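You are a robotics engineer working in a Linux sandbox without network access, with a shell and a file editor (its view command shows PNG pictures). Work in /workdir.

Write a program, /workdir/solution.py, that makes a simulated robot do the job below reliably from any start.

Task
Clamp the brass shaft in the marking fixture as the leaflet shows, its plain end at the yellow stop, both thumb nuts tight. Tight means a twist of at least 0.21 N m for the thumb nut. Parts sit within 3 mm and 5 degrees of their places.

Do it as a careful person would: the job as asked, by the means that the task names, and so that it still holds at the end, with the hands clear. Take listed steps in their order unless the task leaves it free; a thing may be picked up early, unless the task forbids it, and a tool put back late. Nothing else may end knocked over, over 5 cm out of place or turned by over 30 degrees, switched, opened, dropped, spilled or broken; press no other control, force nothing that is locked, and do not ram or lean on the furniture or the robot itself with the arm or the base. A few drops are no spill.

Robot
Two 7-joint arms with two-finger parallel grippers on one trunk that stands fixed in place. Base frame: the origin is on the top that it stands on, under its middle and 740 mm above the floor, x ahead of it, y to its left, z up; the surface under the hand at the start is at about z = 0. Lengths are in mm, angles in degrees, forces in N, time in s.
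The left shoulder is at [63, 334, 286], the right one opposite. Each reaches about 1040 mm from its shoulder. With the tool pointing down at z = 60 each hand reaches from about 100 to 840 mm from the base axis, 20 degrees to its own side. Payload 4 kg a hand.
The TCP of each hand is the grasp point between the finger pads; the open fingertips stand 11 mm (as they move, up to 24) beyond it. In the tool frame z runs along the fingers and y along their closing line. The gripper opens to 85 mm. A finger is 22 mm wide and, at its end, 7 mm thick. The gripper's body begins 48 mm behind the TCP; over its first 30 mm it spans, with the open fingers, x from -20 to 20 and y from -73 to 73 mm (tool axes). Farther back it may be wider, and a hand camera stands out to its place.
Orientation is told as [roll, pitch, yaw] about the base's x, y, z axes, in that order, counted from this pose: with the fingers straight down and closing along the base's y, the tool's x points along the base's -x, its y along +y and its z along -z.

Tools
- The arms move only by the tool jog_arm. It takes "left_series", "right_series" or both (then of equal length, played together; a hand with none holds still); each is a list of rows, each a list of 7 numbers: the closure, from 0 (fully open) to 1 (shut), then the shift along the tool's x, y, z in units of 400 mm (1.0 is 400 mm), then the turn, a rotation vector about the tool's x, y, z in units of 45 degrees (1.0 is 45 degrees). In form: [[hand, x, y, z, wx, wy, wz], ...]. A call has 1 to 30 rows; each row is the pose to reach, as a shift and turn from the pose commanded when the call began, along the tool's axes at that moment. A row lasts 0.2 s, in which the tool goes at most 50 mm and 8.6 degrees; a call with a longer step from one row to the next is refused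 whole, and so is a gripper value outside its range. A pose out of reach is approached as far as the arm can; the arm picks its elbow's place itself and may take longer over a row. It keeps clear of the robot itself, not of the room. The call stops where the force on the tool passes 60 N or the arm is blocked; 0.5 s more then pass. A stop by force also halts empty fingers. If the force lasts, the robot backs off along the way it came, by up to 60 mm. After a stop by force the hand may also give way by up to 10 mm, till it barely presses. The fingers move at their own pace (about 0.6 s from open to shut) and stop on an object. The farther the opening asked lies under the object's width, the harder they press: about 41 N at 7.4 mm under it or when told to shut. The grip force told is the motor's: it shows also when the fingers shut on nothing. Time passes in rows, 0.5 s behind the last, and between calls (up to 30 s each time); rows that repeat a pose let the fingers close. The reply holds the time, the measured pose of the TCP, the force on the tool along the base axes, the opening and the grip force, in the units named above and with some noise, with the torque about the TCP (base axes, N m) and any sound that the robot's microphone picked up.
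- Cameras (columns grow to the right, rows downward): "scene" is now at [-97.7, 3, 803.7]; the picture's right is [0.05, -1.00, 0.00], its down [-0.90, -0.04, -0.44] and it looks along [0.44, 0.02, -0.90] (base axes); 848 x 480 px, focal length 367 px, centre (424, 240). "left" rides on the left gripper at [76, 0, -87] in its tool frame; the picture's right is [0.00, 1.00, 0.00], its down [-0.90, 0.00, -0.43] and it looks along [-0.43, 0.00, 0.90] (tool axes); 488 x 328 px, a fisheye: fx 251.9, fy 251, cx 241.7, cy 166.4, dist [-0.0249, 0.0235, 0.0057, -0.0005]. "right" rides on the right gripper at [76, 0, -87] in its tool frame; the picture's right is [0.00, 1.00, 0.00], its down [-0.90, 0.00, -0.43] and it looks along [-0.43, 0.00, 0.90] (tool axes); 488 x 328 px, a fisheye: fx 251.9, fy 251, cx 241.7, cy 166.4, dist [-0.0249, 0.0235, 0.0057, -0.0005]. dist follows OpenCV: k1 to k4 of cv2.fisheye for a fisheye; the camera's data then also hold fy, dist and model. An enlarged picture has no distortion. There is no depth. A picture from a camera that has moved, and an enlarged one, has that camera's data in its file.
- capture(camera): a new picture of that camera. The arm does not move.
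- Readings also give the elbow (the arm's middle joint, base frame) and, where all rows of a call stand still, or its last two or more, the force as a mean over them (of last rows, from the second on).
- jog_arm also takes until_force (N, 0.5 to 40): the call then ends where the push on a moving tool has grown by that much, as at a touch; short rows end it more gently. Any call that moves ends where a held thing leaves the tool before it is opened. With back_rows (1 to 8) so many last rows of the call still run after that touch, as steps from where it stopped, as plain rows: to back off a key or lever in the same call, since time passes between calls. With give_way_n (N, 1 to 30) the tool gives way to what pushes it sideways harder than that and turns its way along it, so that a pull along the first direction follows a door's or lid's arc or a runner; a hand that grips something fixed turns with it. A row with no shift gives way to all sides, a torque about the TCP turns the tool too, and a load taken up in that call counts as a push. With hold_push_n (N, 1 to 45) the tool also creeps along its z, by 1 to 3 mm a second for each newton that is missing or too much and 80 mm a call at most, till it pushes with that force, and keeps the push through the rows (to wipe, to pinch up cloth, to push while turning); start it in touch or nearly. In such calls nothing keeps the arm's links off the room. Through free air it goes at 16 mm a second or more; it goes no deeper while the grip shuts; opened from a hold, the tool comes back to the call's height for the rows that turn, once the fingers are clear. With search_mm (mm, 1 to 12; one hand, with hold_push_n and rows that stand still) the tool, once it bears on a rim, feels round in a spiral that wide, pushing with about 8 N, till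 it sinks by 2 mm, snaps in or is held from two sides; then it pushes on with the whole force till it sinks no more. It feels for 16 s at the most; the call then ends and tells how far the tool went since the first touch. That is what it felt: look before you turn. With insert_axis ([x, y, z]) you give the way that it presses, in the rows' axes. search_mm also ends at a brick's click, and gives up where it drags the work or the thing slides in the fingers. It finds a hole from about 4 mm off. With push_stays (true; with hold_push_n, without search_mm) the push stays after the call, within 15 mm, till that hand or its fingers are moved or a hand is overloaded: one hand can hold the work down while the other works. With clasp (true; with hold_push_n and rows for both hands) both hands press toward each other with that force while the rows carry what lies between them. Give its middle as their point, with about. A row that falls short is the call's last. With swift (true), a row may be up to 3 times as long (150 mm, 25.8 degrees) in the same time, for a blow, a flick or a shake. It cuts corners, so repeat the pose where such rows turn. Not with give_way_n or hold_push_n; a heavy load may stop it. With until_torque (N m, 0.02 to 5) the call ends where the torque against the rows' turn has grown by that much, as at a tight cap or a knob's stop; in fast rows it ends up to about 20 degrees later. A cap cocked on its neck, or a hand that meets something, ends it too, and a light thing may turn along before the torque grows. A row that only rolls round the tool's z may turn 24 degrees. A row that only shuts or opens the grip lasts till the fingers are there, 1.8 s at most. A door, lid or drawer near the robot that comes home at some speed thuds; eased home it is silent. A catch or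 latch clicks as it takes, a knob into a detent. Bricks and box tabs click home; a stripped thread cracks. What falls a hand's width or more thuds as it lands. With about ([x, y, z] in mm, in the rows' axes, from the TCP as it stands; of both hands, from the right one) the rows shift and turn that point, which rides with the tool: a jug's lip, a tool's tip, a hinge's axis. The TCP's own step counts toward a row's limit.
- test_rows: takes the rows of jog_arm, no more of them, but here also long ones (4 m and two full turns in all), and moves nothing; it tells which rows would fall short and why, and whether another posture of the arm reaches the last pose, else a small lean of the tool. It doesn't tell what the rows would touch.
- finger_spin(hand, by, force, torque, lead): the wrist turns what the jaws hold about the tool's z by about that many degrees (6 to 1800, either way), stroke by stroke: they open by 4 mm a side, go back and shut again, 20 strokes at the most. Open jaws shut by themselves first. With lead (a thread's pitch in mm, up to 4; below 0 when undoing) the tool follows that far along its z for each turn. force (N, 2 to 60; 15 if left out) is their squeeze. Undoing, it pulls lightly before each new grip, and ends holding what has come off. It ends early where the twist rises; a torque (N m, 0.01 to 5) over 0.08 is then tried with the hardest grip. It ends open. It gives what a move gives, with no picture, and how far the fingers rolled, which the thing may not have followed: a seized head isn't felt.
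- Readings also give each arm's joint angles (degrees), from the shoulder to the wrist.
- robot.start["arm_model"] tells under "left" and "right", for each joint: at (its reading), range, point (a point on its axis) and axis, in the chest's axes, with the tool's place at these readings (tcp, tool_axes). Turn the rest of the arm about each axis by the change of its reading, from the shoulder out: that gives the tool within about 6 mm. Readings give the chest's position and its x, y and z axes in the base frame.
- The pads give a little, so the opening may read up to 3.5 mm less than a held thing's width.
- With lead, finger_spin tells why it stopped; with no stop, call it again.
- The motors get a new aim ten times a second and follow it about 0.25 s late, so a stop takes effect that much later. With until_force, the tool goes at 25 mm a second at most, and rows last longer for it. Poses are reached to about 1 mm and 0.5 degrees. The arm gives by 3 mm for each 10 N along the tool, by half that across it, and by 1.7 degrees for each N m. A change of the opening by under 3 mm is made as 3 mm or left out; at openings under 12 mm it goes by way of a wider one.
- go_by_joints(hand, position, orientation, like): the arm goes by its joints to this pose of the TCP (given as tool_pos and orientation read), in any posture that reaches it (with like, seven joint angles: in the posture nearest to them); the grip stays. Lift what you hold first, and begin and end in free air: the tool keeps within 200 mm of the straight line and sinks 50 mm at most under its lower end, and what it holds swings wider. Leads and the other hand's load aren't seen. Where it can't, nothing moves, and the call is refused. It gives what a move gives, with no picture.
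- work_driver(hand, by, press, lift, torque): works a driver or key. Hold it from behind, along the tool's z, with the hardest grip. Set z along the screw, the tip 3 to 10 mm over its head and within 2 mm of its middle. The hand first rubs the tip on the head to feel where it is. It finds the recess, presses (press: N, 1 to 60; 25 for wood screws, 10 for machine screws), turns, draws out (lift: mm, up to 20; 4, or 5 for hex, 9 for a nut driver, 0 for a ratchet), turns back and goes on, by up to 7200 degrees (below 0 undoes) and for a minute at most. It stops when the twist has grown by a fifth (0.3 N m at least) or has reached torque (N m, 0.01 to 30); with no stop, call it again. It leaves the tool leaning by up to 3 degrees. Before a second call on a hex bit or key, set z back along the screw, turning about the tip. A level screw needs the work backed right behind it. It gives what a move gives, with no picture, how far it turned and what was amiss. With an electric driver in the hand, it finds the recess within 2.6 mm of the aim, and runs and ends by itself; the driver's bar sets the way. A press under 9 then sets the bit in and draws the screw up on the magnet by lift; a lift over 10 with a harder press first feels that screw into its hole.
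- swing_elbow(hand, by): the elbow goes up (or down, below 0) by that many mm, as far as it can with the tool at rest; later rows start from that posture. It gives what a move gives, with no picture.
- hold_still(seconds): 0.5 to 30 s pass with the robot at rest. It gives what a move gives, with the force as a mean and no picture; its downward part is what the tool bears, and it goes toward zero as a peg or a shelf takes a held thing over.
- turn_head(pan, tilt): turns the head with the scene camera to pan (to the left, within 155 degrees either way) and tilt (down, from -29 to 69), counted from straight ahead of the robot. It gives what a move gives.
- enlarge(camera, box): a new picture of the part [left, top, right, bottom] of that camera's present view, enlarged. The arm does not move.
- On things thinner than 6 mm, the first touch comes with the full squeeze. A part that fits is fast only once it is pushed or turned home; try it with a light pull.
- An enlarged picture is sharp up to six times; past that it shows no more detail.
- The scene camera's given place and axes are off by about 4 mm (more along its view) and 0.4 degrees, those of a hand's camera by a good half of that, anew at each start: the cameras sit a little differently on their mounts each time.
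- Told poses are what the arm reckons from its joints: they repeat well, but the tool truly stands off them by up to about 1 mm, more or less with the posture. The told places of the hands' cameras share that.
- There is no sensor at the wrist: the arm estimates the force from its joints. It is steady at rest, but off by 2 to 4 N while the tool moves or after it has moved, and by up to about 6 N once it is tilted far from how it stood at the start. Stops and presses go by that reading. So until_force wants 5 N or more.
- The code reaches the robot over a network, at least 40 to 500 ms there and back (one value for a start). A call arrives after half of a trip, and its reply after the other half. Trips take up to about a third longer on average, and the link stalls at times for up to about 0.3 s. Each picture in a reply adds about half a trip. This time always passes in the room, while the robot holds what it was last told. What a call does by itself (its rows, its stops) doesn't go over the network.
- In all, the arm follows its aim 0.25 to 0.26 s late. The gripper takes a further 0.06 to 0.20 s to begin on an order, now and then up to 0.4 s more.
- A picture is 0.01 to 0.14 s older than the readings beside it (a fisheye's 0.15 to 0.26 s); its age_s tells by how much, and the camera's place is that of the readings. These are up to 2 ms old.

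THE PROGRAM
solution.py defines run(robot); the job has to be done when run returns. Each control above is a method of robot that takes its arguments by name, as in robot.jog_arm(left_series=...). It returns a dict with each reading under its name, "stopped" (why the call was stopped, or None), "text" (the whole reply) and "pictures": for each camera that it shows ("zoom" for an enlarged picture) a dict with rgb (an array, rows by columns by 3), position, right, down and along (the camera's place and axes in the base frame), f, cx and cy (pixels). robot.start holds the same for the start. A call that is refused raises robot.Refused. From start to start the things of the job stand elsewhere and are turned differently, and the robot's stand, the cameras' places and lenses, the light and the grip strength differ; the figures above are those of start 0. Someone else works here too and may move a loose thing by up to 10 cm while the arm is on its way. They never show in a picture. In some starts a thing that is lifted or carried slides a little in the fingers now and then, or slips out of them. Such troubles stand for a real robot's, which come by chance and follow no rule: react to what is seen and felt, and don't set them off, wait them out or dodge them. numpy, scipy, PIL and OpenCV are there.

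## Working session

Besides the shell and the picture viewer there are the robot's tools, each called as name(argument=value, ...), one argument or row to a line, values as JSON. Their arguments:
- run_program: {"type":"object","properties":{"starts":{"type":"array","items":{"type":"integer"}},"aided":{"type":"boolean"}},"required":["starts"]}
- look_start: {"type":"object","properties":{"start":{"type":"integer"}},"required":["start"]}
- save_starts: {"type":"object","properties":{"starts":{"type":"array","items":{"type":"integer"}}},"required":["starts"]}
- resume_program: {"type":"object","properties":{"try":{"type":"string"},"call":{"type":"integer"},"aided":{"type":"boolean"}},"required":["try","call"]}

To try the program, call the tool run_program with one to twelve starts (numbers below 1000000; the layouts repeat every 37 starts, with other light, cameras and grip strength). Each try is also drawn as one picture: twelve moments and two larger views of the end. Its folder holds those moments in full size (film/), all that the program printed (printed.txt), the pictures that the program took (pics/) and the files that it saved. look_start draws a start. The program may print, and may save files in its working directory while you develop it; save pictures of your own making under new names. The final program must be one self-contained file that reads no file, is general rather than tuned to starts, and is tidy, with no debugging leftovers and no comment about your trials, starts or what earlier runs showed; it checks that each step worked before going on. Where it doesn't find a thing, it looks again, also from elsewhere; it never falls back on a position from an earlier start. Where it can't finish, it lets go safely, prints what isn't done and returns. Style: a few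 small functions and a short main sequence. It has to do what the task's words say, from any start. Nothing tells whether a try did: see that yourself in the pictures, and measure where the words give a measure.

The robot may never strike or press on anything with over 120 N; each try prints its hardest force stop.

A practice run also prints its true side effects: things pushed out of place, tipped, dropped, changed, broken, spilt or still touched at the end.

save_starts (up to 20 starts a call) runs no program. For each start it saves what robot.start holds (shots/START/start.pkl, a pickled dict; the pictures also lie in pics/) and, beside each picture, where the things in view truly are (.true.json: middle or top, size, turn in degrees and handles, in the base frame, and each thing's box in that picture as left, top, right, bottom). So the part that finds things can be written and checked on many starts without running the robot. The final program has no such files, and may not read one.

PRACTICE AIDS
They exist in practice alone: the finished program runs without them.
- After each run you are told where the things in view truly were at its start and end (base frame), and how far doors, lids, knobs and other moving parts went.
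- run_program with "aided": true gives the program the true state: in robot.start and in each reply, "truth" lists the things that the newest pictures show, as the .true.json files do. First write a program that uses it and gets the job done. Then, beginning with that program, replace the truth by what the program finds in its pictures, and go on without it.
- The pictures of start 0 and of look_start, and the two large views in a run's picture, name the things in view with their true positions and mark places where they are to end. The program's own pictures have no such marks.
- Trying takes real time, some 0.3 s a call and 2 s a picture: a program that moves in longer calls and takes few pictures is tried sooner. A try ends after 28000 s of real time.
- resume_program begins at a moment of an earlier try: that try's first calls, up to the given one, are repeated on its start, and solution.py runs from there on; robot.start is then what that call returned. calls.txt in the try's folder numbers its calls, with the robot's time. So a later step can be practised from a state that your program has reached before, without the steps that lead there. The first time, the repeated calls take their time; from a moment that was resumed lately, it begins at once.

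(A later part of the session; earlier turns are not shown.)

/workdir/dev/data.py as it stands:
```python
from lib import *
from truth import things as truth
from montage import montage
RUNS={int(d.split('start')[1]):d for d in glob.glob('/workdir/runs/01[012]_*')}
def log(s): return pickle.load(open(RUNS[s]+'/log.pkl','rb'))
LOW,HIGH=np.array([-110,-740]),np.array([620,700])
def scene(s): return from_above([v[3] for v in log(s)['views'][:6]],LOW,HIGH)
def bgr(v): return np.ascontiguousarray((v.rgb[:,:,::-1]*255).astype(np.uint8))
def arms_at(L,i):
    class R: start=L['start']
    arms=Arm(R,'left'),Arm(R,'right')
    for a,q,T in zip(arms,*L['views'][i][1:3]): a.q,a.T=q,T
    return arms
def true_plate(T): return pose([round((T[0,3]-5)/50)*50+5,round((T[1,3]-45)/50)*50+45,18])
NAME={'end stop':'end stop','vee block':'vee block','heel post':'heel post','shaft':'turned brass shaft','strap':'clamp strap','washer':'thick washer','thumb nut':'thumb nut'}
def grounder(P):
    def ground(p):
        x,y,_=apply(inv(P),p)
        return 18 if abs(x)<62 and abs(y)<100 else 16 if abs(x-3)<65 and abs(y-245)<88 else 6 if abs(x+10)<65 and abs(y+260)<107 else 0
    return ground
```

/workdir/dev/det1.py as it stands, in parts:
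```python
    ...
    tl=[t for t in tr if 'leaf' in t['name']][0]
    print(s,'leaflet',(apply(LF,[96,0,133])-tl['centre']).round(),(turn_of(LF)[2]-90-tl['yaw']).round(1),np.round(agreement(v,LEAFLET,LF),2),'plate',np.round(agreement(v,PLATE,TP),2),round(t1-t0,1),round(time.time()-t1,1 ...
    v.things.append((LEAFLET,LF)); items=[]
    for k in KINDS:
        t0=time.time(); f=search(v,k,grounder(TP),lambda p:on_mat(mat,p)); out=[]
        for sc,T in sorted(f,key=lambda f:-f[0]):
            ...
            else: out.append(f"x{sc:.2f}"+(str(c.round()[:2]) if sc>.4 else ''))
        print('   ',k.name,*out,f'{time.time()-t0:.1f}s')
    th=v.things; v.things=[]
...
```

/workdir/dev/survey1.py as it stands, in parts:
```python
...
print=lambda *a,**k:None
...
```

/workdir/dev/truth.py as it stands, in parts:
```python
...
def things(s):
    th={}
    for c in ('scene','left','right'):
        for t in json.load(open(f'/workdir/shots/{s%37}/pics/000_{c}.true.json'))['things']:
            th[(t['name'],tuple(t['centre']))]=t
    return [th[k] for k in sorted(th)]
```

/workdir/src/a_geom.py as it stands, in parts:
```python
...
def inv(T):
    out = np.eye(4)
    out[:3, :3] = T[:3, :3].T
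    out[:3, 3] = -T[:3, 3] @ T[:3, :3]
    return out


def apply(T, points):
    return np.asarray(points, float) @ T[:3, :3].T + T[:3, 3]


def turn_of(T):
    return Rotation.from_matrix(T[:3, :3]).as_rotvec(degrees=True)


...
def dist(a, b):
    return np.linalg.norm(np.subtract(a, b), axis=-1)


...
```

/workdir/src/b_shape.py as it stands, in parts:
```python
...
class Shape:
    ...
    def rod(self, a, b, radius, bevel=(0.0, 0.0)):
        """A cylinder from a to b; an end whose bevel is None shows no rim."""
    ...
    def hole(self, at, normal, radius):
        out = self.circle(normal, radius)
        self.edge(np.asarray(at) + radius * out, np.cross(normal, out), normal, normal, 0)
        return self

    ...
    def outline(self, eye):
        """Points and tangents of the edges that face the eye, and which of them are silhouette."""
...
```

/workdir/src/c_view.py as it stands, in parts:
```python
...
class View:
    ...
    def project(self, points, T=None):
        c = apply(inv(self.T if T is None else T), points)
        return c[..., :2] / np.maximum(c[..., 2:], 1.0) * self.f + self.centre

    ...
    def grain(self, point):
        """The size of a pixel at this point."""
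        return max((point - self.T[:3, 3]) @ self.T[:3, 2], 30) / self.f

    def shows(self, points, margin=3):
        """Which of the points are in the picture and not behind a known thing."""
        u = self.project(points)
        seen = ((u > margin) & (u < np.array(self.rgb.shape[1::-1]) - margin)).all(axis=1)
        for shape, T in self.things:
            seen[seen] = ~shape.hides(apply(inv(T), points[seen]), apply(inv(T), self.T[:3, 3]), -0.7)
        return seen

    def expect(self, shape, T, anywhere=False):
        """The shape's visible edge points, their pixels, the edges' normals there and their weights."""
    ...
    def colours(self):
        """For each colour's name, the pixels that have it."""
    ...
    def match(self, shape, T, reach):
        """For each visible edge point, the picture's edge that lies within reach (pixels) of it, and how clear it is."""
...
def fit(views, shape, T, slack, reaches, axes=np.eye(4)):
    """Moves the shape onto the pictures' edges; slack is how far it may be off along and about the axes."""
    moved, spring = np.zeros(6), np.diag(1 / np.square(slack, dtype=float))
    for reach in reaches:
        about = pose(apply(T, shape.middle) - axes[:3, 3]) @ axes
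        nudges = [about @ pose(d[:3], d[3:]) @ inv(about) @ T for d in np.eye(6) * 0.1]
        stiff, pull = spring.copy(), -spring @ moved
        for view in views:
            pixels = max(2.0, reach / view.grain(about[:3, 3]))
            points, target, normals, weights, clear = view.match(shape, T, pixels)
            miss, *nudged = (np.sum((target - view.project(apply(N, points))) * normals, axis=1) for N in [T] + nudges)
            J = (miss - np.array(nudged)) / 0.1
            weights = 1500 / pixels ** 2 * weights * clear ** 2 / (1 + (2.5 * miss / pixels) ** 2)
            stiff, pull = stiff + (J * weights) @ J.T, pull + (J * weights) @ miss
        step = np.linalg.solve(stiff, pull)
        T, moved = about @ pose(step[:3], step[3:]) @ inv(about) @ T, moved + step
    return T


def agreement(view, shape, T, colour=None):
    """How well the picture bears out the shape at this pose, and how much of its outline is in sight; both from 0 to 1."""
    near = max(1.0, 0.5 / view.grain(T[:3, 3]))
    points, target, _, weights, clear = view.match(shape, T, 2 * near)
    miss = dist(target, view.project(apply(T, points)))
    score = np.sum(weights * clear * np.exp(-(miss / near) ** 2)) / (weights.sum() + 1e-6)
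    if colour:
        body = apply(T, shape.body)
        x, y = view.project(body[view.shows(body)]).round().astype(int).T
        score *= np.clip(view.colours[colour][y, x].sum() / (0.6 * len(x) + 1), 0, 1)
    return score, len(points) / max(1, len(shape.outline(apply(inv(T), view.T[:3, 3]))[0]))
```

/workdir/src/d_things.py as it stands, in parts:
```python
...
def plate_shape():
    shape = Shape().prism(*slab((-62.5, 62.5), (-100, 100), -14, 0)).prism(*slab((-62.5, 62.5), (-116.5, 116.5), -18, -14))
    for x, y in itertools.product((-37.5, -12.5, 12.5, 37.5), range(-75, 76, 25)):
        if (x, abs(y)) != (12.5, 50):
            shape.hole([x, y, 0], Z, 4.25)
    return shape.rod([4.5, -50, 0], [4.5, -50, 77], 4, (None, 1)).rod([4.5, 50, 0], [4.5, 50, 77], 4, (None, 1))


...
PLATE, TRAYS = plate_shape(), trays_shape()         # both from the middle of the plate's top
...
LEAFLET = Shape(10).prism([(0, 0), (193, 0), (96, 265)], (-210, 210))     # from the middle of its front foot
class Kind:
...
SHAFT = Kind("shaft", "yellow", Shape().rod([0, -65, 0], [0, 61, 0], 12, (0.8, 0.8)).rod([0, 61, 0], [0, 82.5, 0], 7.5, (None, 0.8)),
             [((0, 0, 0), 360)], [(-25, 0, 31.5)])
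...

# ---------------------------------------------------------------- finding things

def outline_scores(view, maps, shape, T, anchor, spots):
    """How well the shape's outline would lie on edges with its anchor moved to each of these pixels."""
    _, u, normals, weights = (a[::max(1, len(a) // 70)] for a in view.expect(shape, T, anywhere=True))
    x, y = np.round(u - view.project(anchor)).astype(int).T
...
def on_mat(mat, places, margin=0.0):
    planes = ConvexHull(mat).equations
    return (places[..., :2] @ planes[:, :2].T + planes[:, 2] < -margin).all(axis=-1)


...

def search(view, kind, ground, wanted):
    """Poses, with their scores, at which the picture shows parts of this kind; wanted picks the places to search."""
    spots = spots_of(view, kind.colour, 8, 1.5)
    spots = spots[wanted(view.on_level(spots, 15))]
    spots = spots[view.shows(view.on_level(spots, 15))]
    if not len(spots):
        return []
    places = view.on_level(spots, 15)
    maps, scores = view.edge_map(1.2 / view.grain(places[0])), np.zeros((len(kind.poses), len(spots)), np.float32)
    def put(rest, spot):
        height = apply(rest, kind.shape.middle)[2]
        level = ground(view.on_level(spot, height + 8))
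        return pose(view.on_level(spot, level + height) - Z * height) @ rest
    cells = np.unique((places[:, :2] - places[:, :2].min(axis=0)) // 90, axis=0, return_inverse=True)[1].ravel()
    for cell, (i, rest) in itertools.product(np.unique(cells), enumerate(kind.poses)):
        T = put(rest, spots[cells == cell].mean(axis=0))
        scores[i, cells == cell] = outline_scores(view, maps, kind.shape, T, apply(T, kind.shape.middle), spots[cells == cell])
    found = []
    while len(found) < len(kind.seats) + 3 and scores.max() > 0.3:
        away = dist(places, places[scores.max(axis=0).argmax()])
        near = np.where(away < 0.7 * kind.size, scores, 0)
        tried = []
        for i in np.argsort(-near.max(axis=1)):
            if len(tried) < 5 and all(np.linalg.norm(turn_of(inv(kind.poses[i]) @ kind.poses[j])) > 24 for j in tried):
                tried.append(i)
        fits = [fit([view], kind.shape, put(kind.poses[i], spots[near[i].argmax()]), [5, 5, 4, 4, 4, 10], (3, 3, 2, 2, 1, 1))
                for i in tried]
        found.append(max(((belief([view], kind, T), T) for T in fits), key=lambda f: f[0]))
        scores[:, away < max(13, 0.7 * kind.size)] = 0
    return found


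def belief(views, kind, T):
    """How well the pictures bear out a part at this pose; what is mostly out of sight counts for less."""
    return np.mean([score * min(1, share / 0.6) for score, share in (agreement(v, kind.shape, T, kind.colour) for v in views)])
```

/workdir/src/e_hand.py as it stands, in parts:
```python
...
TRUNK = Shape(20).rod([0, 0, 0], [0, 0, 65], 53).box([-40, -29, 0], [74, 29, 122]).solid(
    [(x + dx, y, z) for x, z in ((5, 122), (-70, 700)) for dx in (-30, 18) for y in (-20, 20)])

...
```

View /tmp/a.png

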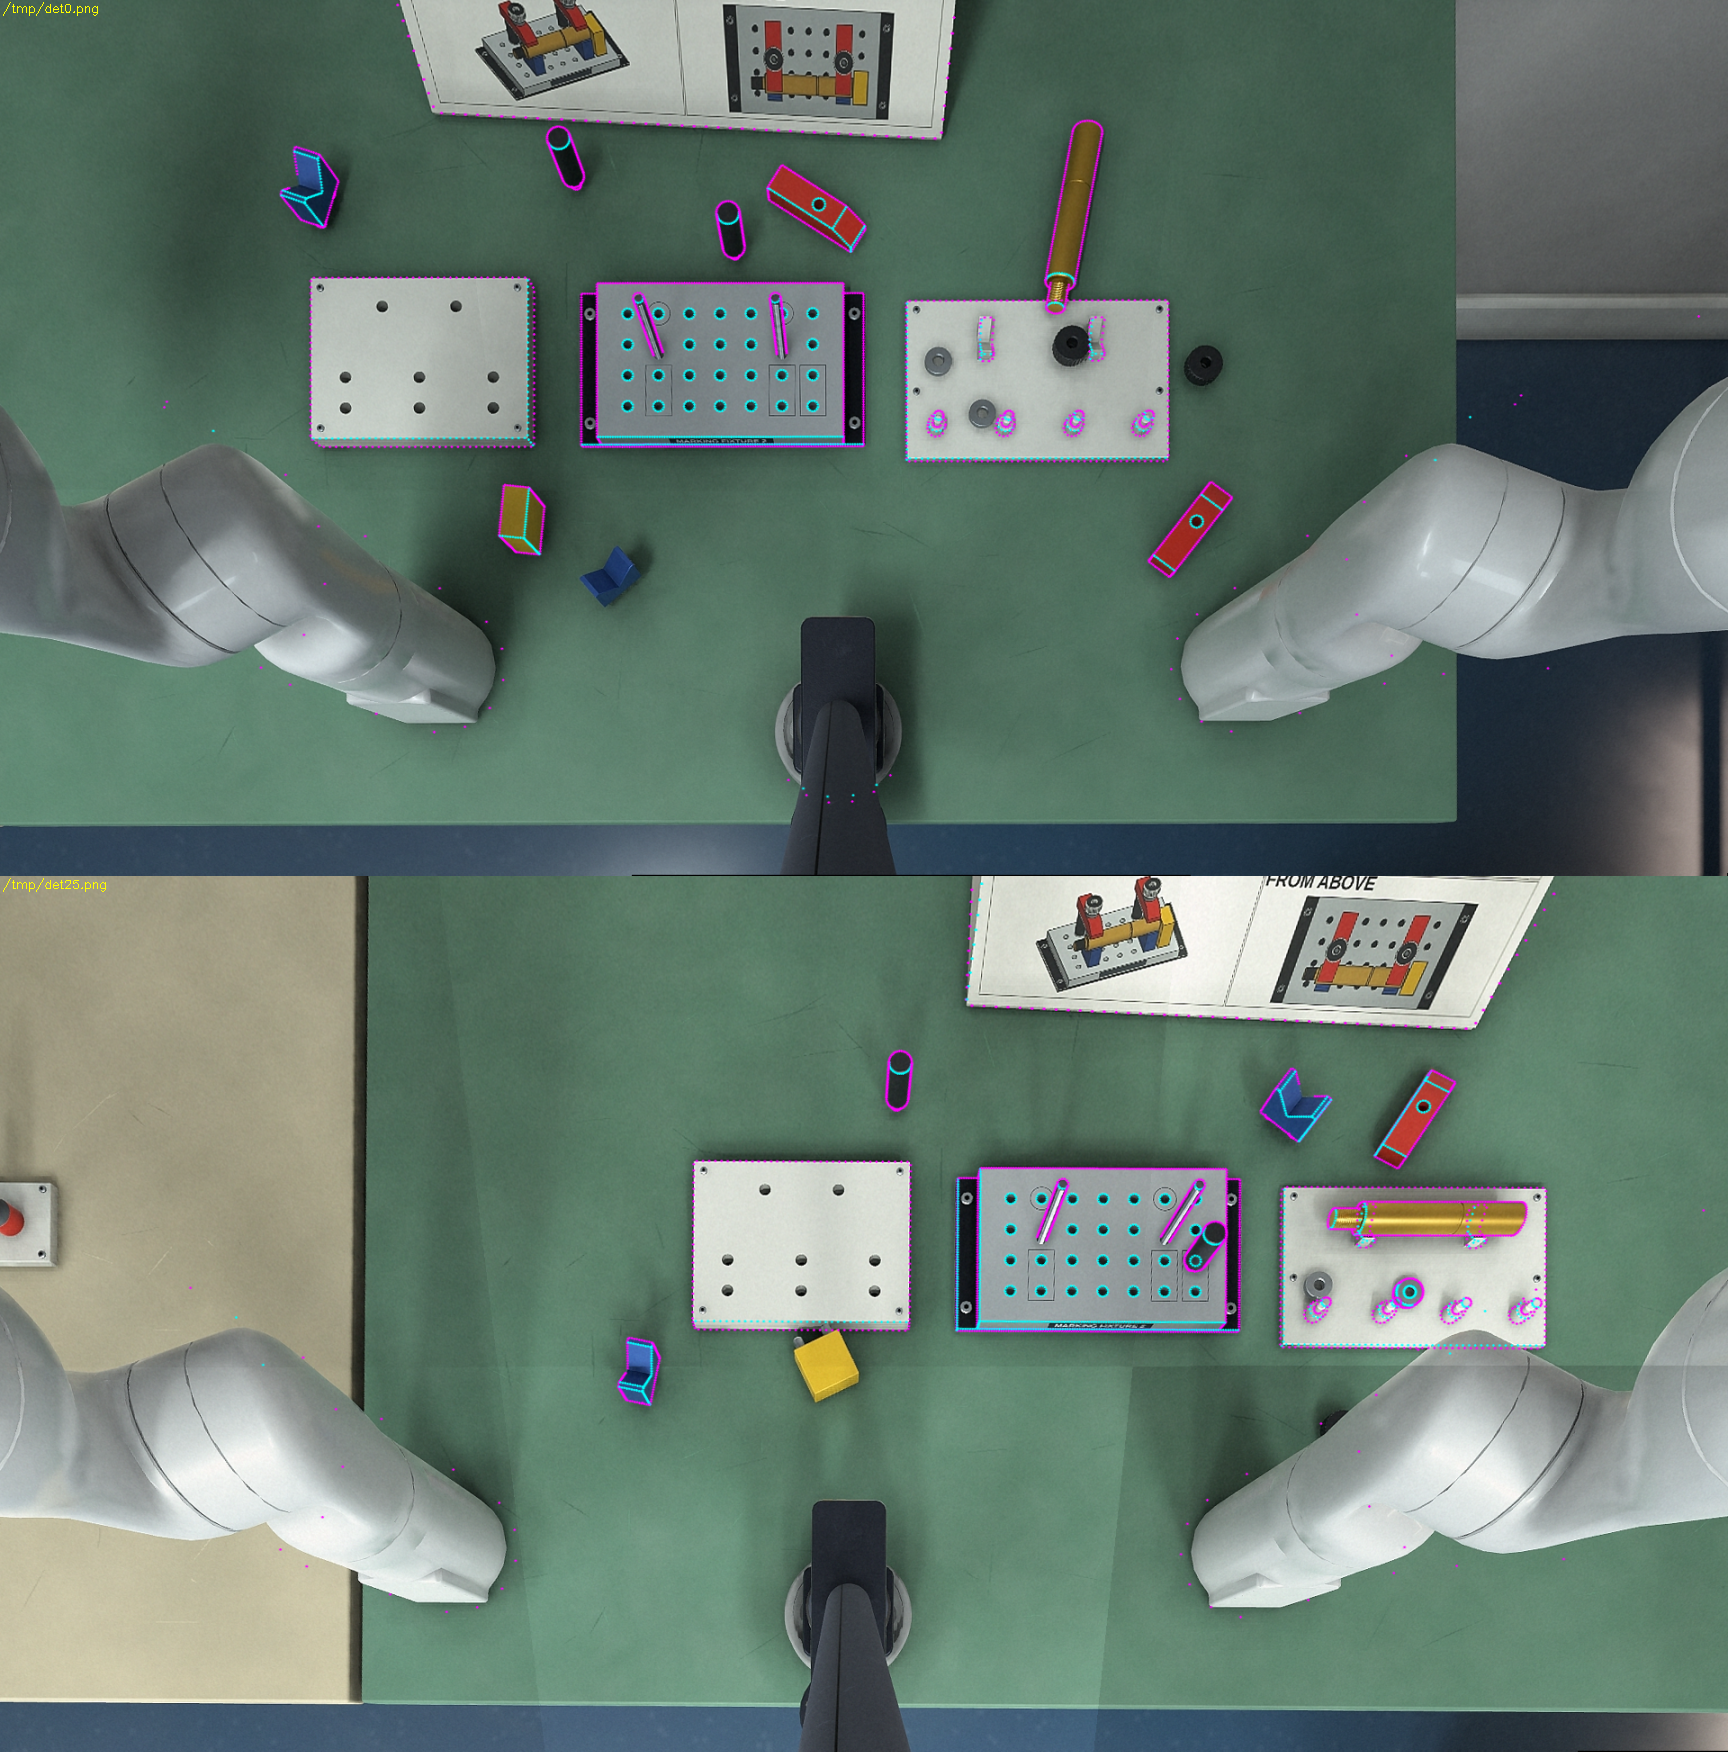

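```bash
cd /workdir; sed -i 's/((5, 122), (-70, 700))/((5, 122), (-70, 480))/' src/e_hand.py; sed -i 's|weights = 1500 / pixels|weights = 200 / pixels|' src/c_view.py; cd dev; (python3 det1.py 0 1 2 4 5 7 > /tmp/o1 &  python3 det1.py 9 11 13 14 15 16 > /tmp/o2; wait); cat /tmp/o1 /tmp/o2 | sed -E 's/ x0\.[0-3][0-9]//g; s/ [0-9.]+s$//' | tr '\n' '|' | sed -E 's/\| +/ | /g; s/\|([0-9])/\n\1/g'
```

```text
0 leaflet [ 3.  1. -0.] -0.1 [0.73 0.42] plate [0.66 1.  ] 6.5 6.0 | end stop 0.86[1mm T1/0] | vee block 0.73[2mm T1/0] 0.69[2mm T2/0] | heel post 0.74[1mm T1/0] 0.71[2mm T2/0] x0.62[324. -14.] x0.60[282. -14.] x0.59[269. -14.] | shaft 0.59[3mm T0/1] | strap 0.81[2mm T3/0] 0.77[1mm T1/0] | washer x0.85[330. 154.] x0.83[319. 150.] 0.76[4mm T26/0] 0.76[4mm T27/0] x0.56[338.  49.] | thumb nut 0.53[7mm T25/0] 0.52[8mm T26/0] x0.51[332. -12.] x0.46[345. -12.] x0.46[252. -14.]
1 leaflet [ 3.  1. -0.] 0.2 [0.67 0.4 ] plate [0.57 1.  ] 5.3 5.5 | end stop 0.83[2mm T1/0] | vee block 0.71[2mm T1/0] 0.67[2mm T1/0] | heel post 0.76[1mm T1/0] 0.63[8mm T179/0] x0.40 | shaft 0.54[8mm T1/0] | strap 0.80[2mm T0/0] | washer 0.68[1mm T2/0] x0.64[ 331. -163.] x0.61[ 333. -269.] x0.58[ 312. -256.] | thumb nut x0.46[252. -95.] x0.42[345. -93.]
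2 leaflet [ 2.  1. -0.] 0.4 [0.66 0.49] plate [0.63 1.  ] 4.9 3.6 | end stop 0.85[1mm T1/0] | vee block 0.72[2mm T1/0] 0.65[2mm T2/0] | heel post 0.73[1mm T0/0] 0.71[2mm T2/0] | shaft 0.72[6mm T2/0] | strap 0.80[1mm T0/0] 0.78[2mm T1/0] | washer 0.75[4mm T25/0] 0.70[5mm T26/0] x0.68[276.  98.] x0.62[275.  -4.] x0.42[306. -58.] | thumb nut 0.58[1mm T2/0] x0.58[296. -63.] x0.54[203. -63.] x0.51[275. -63.] 0.51[7mm T24/180]
4 leaflet [ 2.  0. -0.] 0.4 [0.61 0.54] plate [0.59 1.  ] 5.3 3.5 | end stop 0.84[1mm T1/0] | vee block 0.65[2mm T1/0] 0.65[10mm T1/0] | heel post 0.76[1mm T0/0] 0.66[1mm T0/0] x0.63[197. -45.] x0.61[221. -45.] x0.58[282. -45.] | shaft 0.73[5mm T1/0] | strap 0.83[1mm T1/0] 0.81[1mm T0/0] | washer 0.64[3mm T27/0] 0.64[1mm T1/0] x0.62[ 263. -105.] x0.59[ 276. -109.] | thumb nut x0.52[203. -44.] x0.41[296. -45.] x0.40
5 leaflet [ 3. -0. -0.] 0.3 [0.63 0.54] plate [0.67 1.  ] 3.7 3.0 | end stop 0.82[1mm T1/0] | vee block 0.65[1mm T1/0] 0.65[2mm T2/0] | heel post 0.73[2mm T1/0] 0.59[2mm T91/90] x0.44[275.  54.] | shaft 0.71[6mm T1/0] | strap 0.78[2mm T1/0] | washer x0.74[ 264. -105.] x0.72[275.  -6.] x0.70[ 277. -109.] 0.69[4mm T26/0] 0.66[4mm T27/0] | thumb nut x0.55[296.  53.] x0.53[226.  53.] x0.49[274.  53.] x0.45[261.  53.] x0.45[247.  53.]
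7 leaflet [ 4.  0. -0.] 0.2 [0.75 0.44] plate [0.62 1.  ] 3.5 3.2 | end stop 0.82[1mm T1/0] | vee block 0.66[3mm T1/0] 0.64[2mm T1/0] x0.51[320. -95.] x0.50[259. -95.] x0.48[283. -95.] | heel post 0.75[0mm T1/0] 0.64[1mm T1/0] x0.43[261. -93.] x0.42[246. -93.] | shaft 0.68[2mm T4/7] | strap 0.81[1mm T0/0] 0.55[2mm T4/0] | washer x0.80[ 313. -158.] x0.79[ 333. -268.] x0.68[ 331. -162.] 0.68[1mm T1/0] x0.44[ 312. -257.] | thumb nut 0.56[1mm T2/0] x0.47[252. -93.] x0.41[146. 156.]
9 leaflet [ 2.  0. -0.] -0.1 [0.67 0.46] plate [0.58 1.  ] 6.6 6.8 | end stop 0.87[1mm T1/0] | vee block 0.69[1mm T1/0] 0.67[1mm T1/0] x0.45[215. 127.] | heel post 0.79[1mm T1/0] 0.66[2mm T4/0] x0.42[261. -94.] | shaft 0.75[5mm T1/0] | strap 0.83[2mm T1/0] 0.75[2mm T1/0] x0.44[ 376. -581.] x0.40 | washer x0.84[ 330. -165.] x0.74[ 311. -158.] 0.62[7mm T21/0] x0.55[ 332. -269.] x0.45[ 313. -257.] | thumb nut x0.56[252. -93.] x0.55[345. -93.] x0.43[ 395. -192.] x0.40
11 leaflet [ 3.  0. -0.] 0.0 [0.69 0.46] plate [0.64 1.  ] 4.8 5.1 | end stop 0.91[1mm T1/0] x0.52[182. 206.] | vee block 0.73[1mm T1/0] 0.53[2mm T3/0] | heel post 0.72[2mm T2/0] x0.62[324. -14.] x0.56[282. -14.] x0.52[312. -14.] x0.47[244. -14.] | shaft 0.70[7mm T2/6] | strap 0.84[1mm T1/0] 0.76[2mm T1/0] x0.42[423. -45.] x0.41[357. -43.] | washer x0.87[330.  48.] x0.86[331. 154.] x0.86[312.  47.] x0.85[317. 149.] 0.72[1mm T2/0] | thumb nut 0.60[8mm T22/0] x0.54[252. -13.] x0.53[266. -13.] 0.48[1mm T1/0] x0.44[344. -14.]
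13 leaflet [ 4.  1. -0.] -0.3 [0.65 0.48] plate [0.53 1.  ] 5.6 3.8 | end stop 0.85[1mm T1/0] | vee block 0.69[2mm T2/0] 0.63[2mm T1/0] x0.43[435. 194.] | heel post 0.68[2mm T1/0] 0.59[1mm T1/0] | shaft 0.64[1mm T0/19] | strap | washer x0.85[ 313. -155.] x0.85[ 331. -162.] 0.74[1mm T1/0] x0.66[ 339. -272.] 0.60[12mm T1/0] | thumb nut 0.48[6mm T28/0] x0.46[345. -93.]
14 leaflet [ 3.  0. -0.] -0.4 [0.68 0.46] plate [0.56 1.  ] 5.1 3.6 | end stop 0.63[12mm T98/9] | vee block 0.60[2mm T2/0] 0.60[3mm T1/0] | heel post 0.75[1mm T1/0] 0.67[1mm T1/0] x0.44[260. -94.] x0.41[245. -94.] x0.40 | shaft 0.66[1mm T0/7] | strap 0.82[1mm T0/0] 0.80[1mm T0/0] x0.42[ 151. -351.] | washer x0.81[ 329. -164.] x0.64[ 313. -156.] 0.58[3mm T93/0] x0.47[ 332. -269.] x0.44[ 319. -261.] | thumb nut x0.57[345. -93.] x0.57[252. -93.]
15 leaflet [ 2.  2. -0.] 0.4 [0.6  0.54] plate [0.64 1.  ] 3.7 2.6 | end stop 0.82[1mm T1/0] | vee block 0.74[1mm T2/0] 0.62[1mm T2/0] | heel post 0.71[0mm T0/0] 0.57[2mm T1/0] | shaft 0.72[5mm T1/0] | strap 0.82[2mm T2/0] 0.75[3mm T1/0] x0.42[ 478. -252.] | washer x0.78[263.  -4.] x0.78[276.  -7.] 0.73[5mm T25/0] x0.66[263.  95.] x0.61[276.  99.] | thumb nut 0.57[1mm T1/0] x0.54[295. -63.] x0.54[202. -63.] x0.51[276. -63.] 0.47[2mm T1/0]
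16 leaflet [ 3.  1. -0.] -0.5 [0.6  0.56] plate [0.65 1.  ] 4.3 2.2 | end stop 0.87[1mm T1/0] | vee block 0.73[2mm T0/0] 0.66[1mm T2/0] | heel post 0.71[2mm T1/0] 0.61[1mm T92/90] x0.43[ 225. -113.] x0.40[  17. -191.] | shaft 0.68[6mm T1/0] | strap 0.75[1mm T176/0] 0.71[2mm T171/0] | washer 0.78[5mm T25/0] 0.77[5mm T24/0] x0.52[229. -59.] x0.51[222. -57.] x0.49[222.  46.] | thumb nut x0.77[ 247. -113.] x0.75[247. 103.] x0.69[153. 103.] 0.58[1mm T1/0] x0.48[310.  15.]|
```

```bash
cd /workdir; python3 - <<'E'
s=open('src/c_view.py').read()
a=s.index('def agreement(')
s=s[:a]+'''def agreement(view, shape, T, others=()):
    """From 0 to about 1: how well edges that are not the others' bear out the shape here; and the share of it in sight."""
    near = max(1.0, 0.5 / view.grain(T[:3, 3]))
    points, target, normals, weights, clear = view.match(shape, T, 2 * near)
    if len(points) < 8:
        return 0.0, 0.0
    found = clear * np.exp(-(dist(target, view.project(apply(T, points))) / near) ** 2)
    for other in others:
        _, u, n, _ = view.expect(*other)
        way = target[:, None] - u
        same = (np.abs(normals @ n.T) > 0.93) & (np.abs(np.sum(way * n, axis=2)) < 1.5 * near)
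        found[(same & (dist(way, 0) < other[0].gap / view.grain(T[:3, 3]))).any(axis=1)] = 0
    rim = weights == weights.max()
    share = len(points) / len(shape.outline(apply(inv(T), view.T[:3, 3]))[0])
    return (found[rim].sum() + 0.4 * (found[~rim] - 0.25).sum()) / max(rim.sum(), 0.4 * len(rim)), share

'''
open('src/c_view.py','w').write(s)
s=open('src/d_things.py').read()
a=s.index('    found = []\n    while len(found)')
s=s[:a]+'''    found = []
    while len(found) < 12 and scores.max() > 0.3 and sum(score > SURE for score, _ in found) <= len(kind.seats):
        away = dist(places, places[scores.max(axis=0).argmax()])
        near = np.where(away < 0.7 * kind.size, scores, 0)
        tried = []
        for i in np.argsort(-near.max(axis=1)):
            alike = [j for j in tried if kind.poses[i][2, :3] @ kind.poses[j][2, :3] > 0.999]
            if len(alike) < 2 and all(abs(turn_of(kind.poses[i] @ inv(kind.poses[j]))[2]) > 40 for j in alike):
                tried.append(i)
        fits = [fit([view], kind.shape, put(kind.poses[i], spots[near[i].argmax()]), [5, 5, 4, 4, 4, 10], (4, 3, 3, 2, 2, 1, 1))
                for i in tried if near[i].max() > 0.7 * near.max()]
        found.append(max(((belief([view], kind, T, others), T) for T in fits), key=lambda f: f[0]))
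        scores[:, away < max(13, 0.7 * kind.size)] = 0
    return found


def belief(views, kind, T, others=()):
    """How well the pictures bear out a part at this pose; what is mostly out of sight or lies oddly counts for less."""
    scores = []
    for view in views:
        score, share = agreement(view, kind.shape, T, others)
        body = apply(T, kind.shape.body)
        x, y = view.project(body[view.shows(body)]).round().astype(int).T
        scores.append(score * min(1, share / 0.6) * min(1, view.colours[kind.colour][y, x].sum() / (0.7 * len(x) + 0.1)))
    return np.mean(scores) * (1 if T[2, 2] > 0.98 or kind is SHAFT else 0.92)


'''
s=s.replace('def search(view, kind, ground, wanted):','def search(view, kind, ground, wanted, others):').replace('# ---------------------------------------------------------------- finding things\n','# ---------------------------------------------------------------- finding things\n\nSURE, LIKELY = 0.6, 0.4       # scores\n\n')
s=s.replace('''    return shape.rod([4.5, -50, 0]''','''    for x, y in itertools.product((-45, 45), (-108.5, 108.5)):
        shape.hole([x, y, -13], Z, 4.7)
    return shape.rod([4.5, -50, 0]''')
open('src/d_things.py','w').write(s)
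s=open('dev/det1.py').read()
s=s.replace('lambda p:on_mat(mat,p))','lambda p:on_mat(mat,p),[(PLATE,TP),(TRAYS,TP)])').replace('v.things.append((LEAFLET,LF))','v.things+=[(LEAFLET,LF),(PLATE,TP)]')
s=s.replace("print(s,'leaflet'","print(s) or 0 and (s,'leaflet'").replace("print('   ',k.name,","print('   ',k.name.split()[-1],")
open('dev/det1.py','w').write(s)
E
cat > dev/det1.sh <<'E'
cd /workdir/dev; export OMP_NUM_THREADS=1 OPENBLAS_NUM_THREADS=1; (python3 det1.py $1 > /tmp/o1 &  python3 det1.py $2 > /tmp/o2; wait); cat /tmp/o1 /tmp/o2 | sed -E 's/ x-?0\.[0-3][0-9]//g; s/ [0-9.]+s$//' | tr '\n' '|' | sed -E 's/\| +/ | /g; s/\|([0-9])/\n\1/g'
E
time bash dev/det1.sh "0 1 2 4 5 7" "9 11 13 14 15 16"
```

```text
0 | stop 0.99[1mm T1/0] x0.44[ 396. -185.] | block 0.83[2mm T1/0] 0.82[2mm T2/0] | post 0.78[1mm T1/0] 0.75[2mm T2/0] x0.54[248. -14.] x0.53[330. -14.] x0.51[333. 202.] x0.50[302. -14.] x0.48[342. -14.] x0.48[271. -14.] x0.46[268. 202.] x0.41[475. 222.] | shaft 0.61[3mm T0/1] | strap 0.99[2mm T3/0] 0.92[1mm T1/0] | washer 0.91[1mm T1/0] 0.90[0mm T0/0] | nut 0.55[8mm T27/0] x0.51[252. -14.] x0.48[344. -14.] 0.48[6mm T95/0] x0.44[465. 220.]
1 | stop 0.96[2mm T1/0] | block 0.84[2mm T1/0] 0.80[2mm T1/0] x0.47[262. -95.] | post 0.80[1mm T1/0] 0.63[2mm T1/0] x0.42[332. -93.] x0.40[328. -93.] x0.40[246. -93.] | shaft 0.56[8mm T1/0] | strap 0.98[2mm T0/0] | washer 0.80[1mm T2/0] x0.73[  15. -307.] 0.68[1mm T27/27] | nut x0.49[280. -93.] x0.48[252. -95.] x0.48[302. -93.] x0.46[267. -93.] x0.41[345. -93.]
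2 | stop 0.97[1mm T1/0] | block 0.86[2mm T1/0] 0.79[2mm T2/0] | post 0.77[1mm T0/0] 0.74[2mm T2/0] x0.50[294. -63.] x0.48[272. -63.] x0.45[218. -63.] x0.44[234. -63.] x0.44[252. -63.] x0.43[275. 153.] x0.41[219. 152.] | shaft 0.76[6mm T2/0] | strap 0.97[1mm T0/0] 0.95[2mm T1/0] | washer 0.88[0mm T0/0] 0.80[1mm T2/0] | nut 0.68[1mm T2/0] 0.56[2mm T1/180] x0.50[296. -63.] x0.48[203. -63.] x0.41[423. 324.]
4 | stop 0.97[1mm T1/0] | block 0.77[2mm T1/0] 0.76[10mm T2/0] | post 0.80[1mm T0/0] 0.70[1mm T0/0] x0.66[197. -45.] | shaft 0.76[5mm T1/0] | strap 0.98[1mm T0/0] 0.98[1mm T1/0] | washer 0.79[1mm T1/0] 0.79[1mm T1/0] | nut x0.48[226. -44.] x0.43[296. -45.] x0.41[203. -44.]
5 | stop 0.85[1mm T1/0] | block 0.78[2mm T2/0] 0.77[1mm T1/0] | post 0.77[2mm T1/0] 0.57[2mm T91/90] x0.50[294.  54.] x0.46[284.  54.] x0.43[ 273. -163.] | shaft 0.73[6mm T1/0] | strap 0.94[2mm T1/0] | washer 0.87[1mm T1/0] 0.81[1mm T1/0] | nut 0.67[5mm T24/0] x0.55[ 203. -161.] x0.47[296.  53.] x0.42[203.  52.] x0.41[363. 350.] 0.38[2mm T1/0]
7 | stop 0.95[1mm T1/0] | block 0.77[2mm T1/0] 0.73[3mm T1/0] x0.62[327. -95.] x0.56[259. -95.] | post 0.79[0mm T1/0] 0.68[1mm T1/0] x0.44[246. -93.] x0.42[328. -93.] | shaft 0.72[2mm T4/7] | strap 0.98[1mm T0/0] 0.63[2mm T5/0] | washer 0.77[1mm T1/0] x0.70[  15. -308.] 0.62[1mm T28/27] x0.54[518.  -3.] | nut 0.66[1mm T2/0] x0.58[345. -93.] x0.51[252. -93.] x0.50[289. -93.] x0.45[316. -93.] x0.42[303. -93.] x0.41[146. 156.]
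9 | stop 1.00[1mm T1/0] | block 0.83[1mm T1/0] 0.80[1mm T1/0] x0.45[215. 127.] | post 0.83[1mm T1/0] 0.77[1mm T0/0] x0.43[245. -93.] x0.41[328. -93.] x0.40 | shaft 0.79[5mm T1/0] | strap 0.91[2mm T1/0] 0.90[2mm T1/0] x0.50[ 376. -581.] x0.45[ 129. -295.] | washer 0.63[12mm T2/0] 0.56[1mm T27/29] x0.47[  15. -316.] | nut x0.56[252. -93.] x0.56[345. -93.]
11 | stop 0.94[1mm T1/0] x0.51[181. 205.] | block 0.88[1mm T1/0] 0.58[2mm T3/0] | post 0.76[2mm T2/0] x0.50[330. -13.] x0.45[243. -13.] x0.44[324. 202.] x0.43[295. -13.] x0.41[263. -14.] 0.37[2mm T92/90] | shaft 0.74[7mm T2/6] | strap 1.02[1mm T1/0] 0.95[2mm T1/0] x0.47[357. -43.] x0.46[422. -45.] | washer 0.90[1mm T2/0] 0.62[1mm T28/28] | nut 0.62[8mm T22/0] 0.53[1mm T1/0] x0.49[252. -14.] x0.46[344. -14.] x0.41[462. 119.]
13 | stop 0.96[1mm T1/0] | block 0.82[2mm T2/0] 0.74[2mm T1/0] x0.42[435. 194.] | post 0.71[2mm T1/0] 0.62[1mm T1/0] x0.46[ 50. -38.] x0.40[333. -94.] | shaft 0.67[1mm T0/19] | strap | washer 0.93[1mm T1/0] x0.71[  15. -308.] 0.59[12mm T1/0] | nut x0.44[290. -93.] x0.43[433. -12.] x0.43[345. -95.] x0.42[324. -93.] 0.42[6mm T28/0]
14 | stop 0.65[3mm T3/9] x0.40[ 293. -444.] | block 0.72[2mm T2/0] 0.71[2mm T2/0] | post 0.79[1mm T1/0] 0.71[1mm T1/0] x0.44[333. -94.] x0.43[328. -94.] x0.43[245. -94.] x0.41[260. -94.] | shaft 0.68[1mm T0/7] | strap 0.99[1mm T0/0] 0.98[1mm T0/0] x0.45[ 151. -351.] | washer 0.78[1mm T1/0] 0.55[12mm T2/0] | nut x0.58[345. -93.] x0.58[252. -93.] x0.51[277. -93.] x0.47[293. -93.] x0.46[268. -93.]
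15 | stop 0.95[1mm T1/0] | block 0.89[1mm T2/0] 0.74[1mm T2/0] | post 0.75[0mm T0/0] 0.59[2mm T1/0] x0.49[294. -63.] x0.46[284. -63.] x0.44[274. 153.] x0.43[252. -63.] x0.42[236. -63.] x0.42[218. 152.] | shaft 0.76[5mm T1/0] | strap 0.93[6mm T3/0] 0.91[3mm T1/0] x0.43[ 478. -252.] | washer x0.99[198. 434.] 0.82[0mm T1/0] 0.61[11mm T1/0] | nut 0.66[1mm T1/0] 0.54[2mm T1/0] x0.46[203. -63.] x0.45[296. -63.]
16 | stop 0.99[1mm T1/0] | block 0.84[2mm T0/0] 0.76[1mm T2/0] | post 0.75[2mm T1/0] 0.62[1mm T91/90] x0.51[245. 103.] x0.47[235. 103.] x0.44[ 225. -113.] x0.43[ 169. -113.] x0.43[169. 103.] x0.42[  17. -191.] x0.41[ 159. -113.] | shaft 0.71[6mm T1/0] | strap 0.83[3mm T1/0] 0.79[2mm T8/0] x0.42[   8. -244.] x0.40[ 360. -185.] | washer 0.93[1mm T2/0] 0.91[1mm T1/0] x0.71[  16. -308.] x0.54[414. 181.] x0.51[ 404. -232.] | nut 0.67[1mm T1/0] x0.61[153. 102.] x0.60[ 153. -113.] x0.53[ 247. -112.] x0.52[247. 103.] x0.51[310.  15.] x0.45[ 235. -113.] x0.40[371. 353.]|
real	3m15.877s
user	6m13.214s
sys	0m3.489s
```

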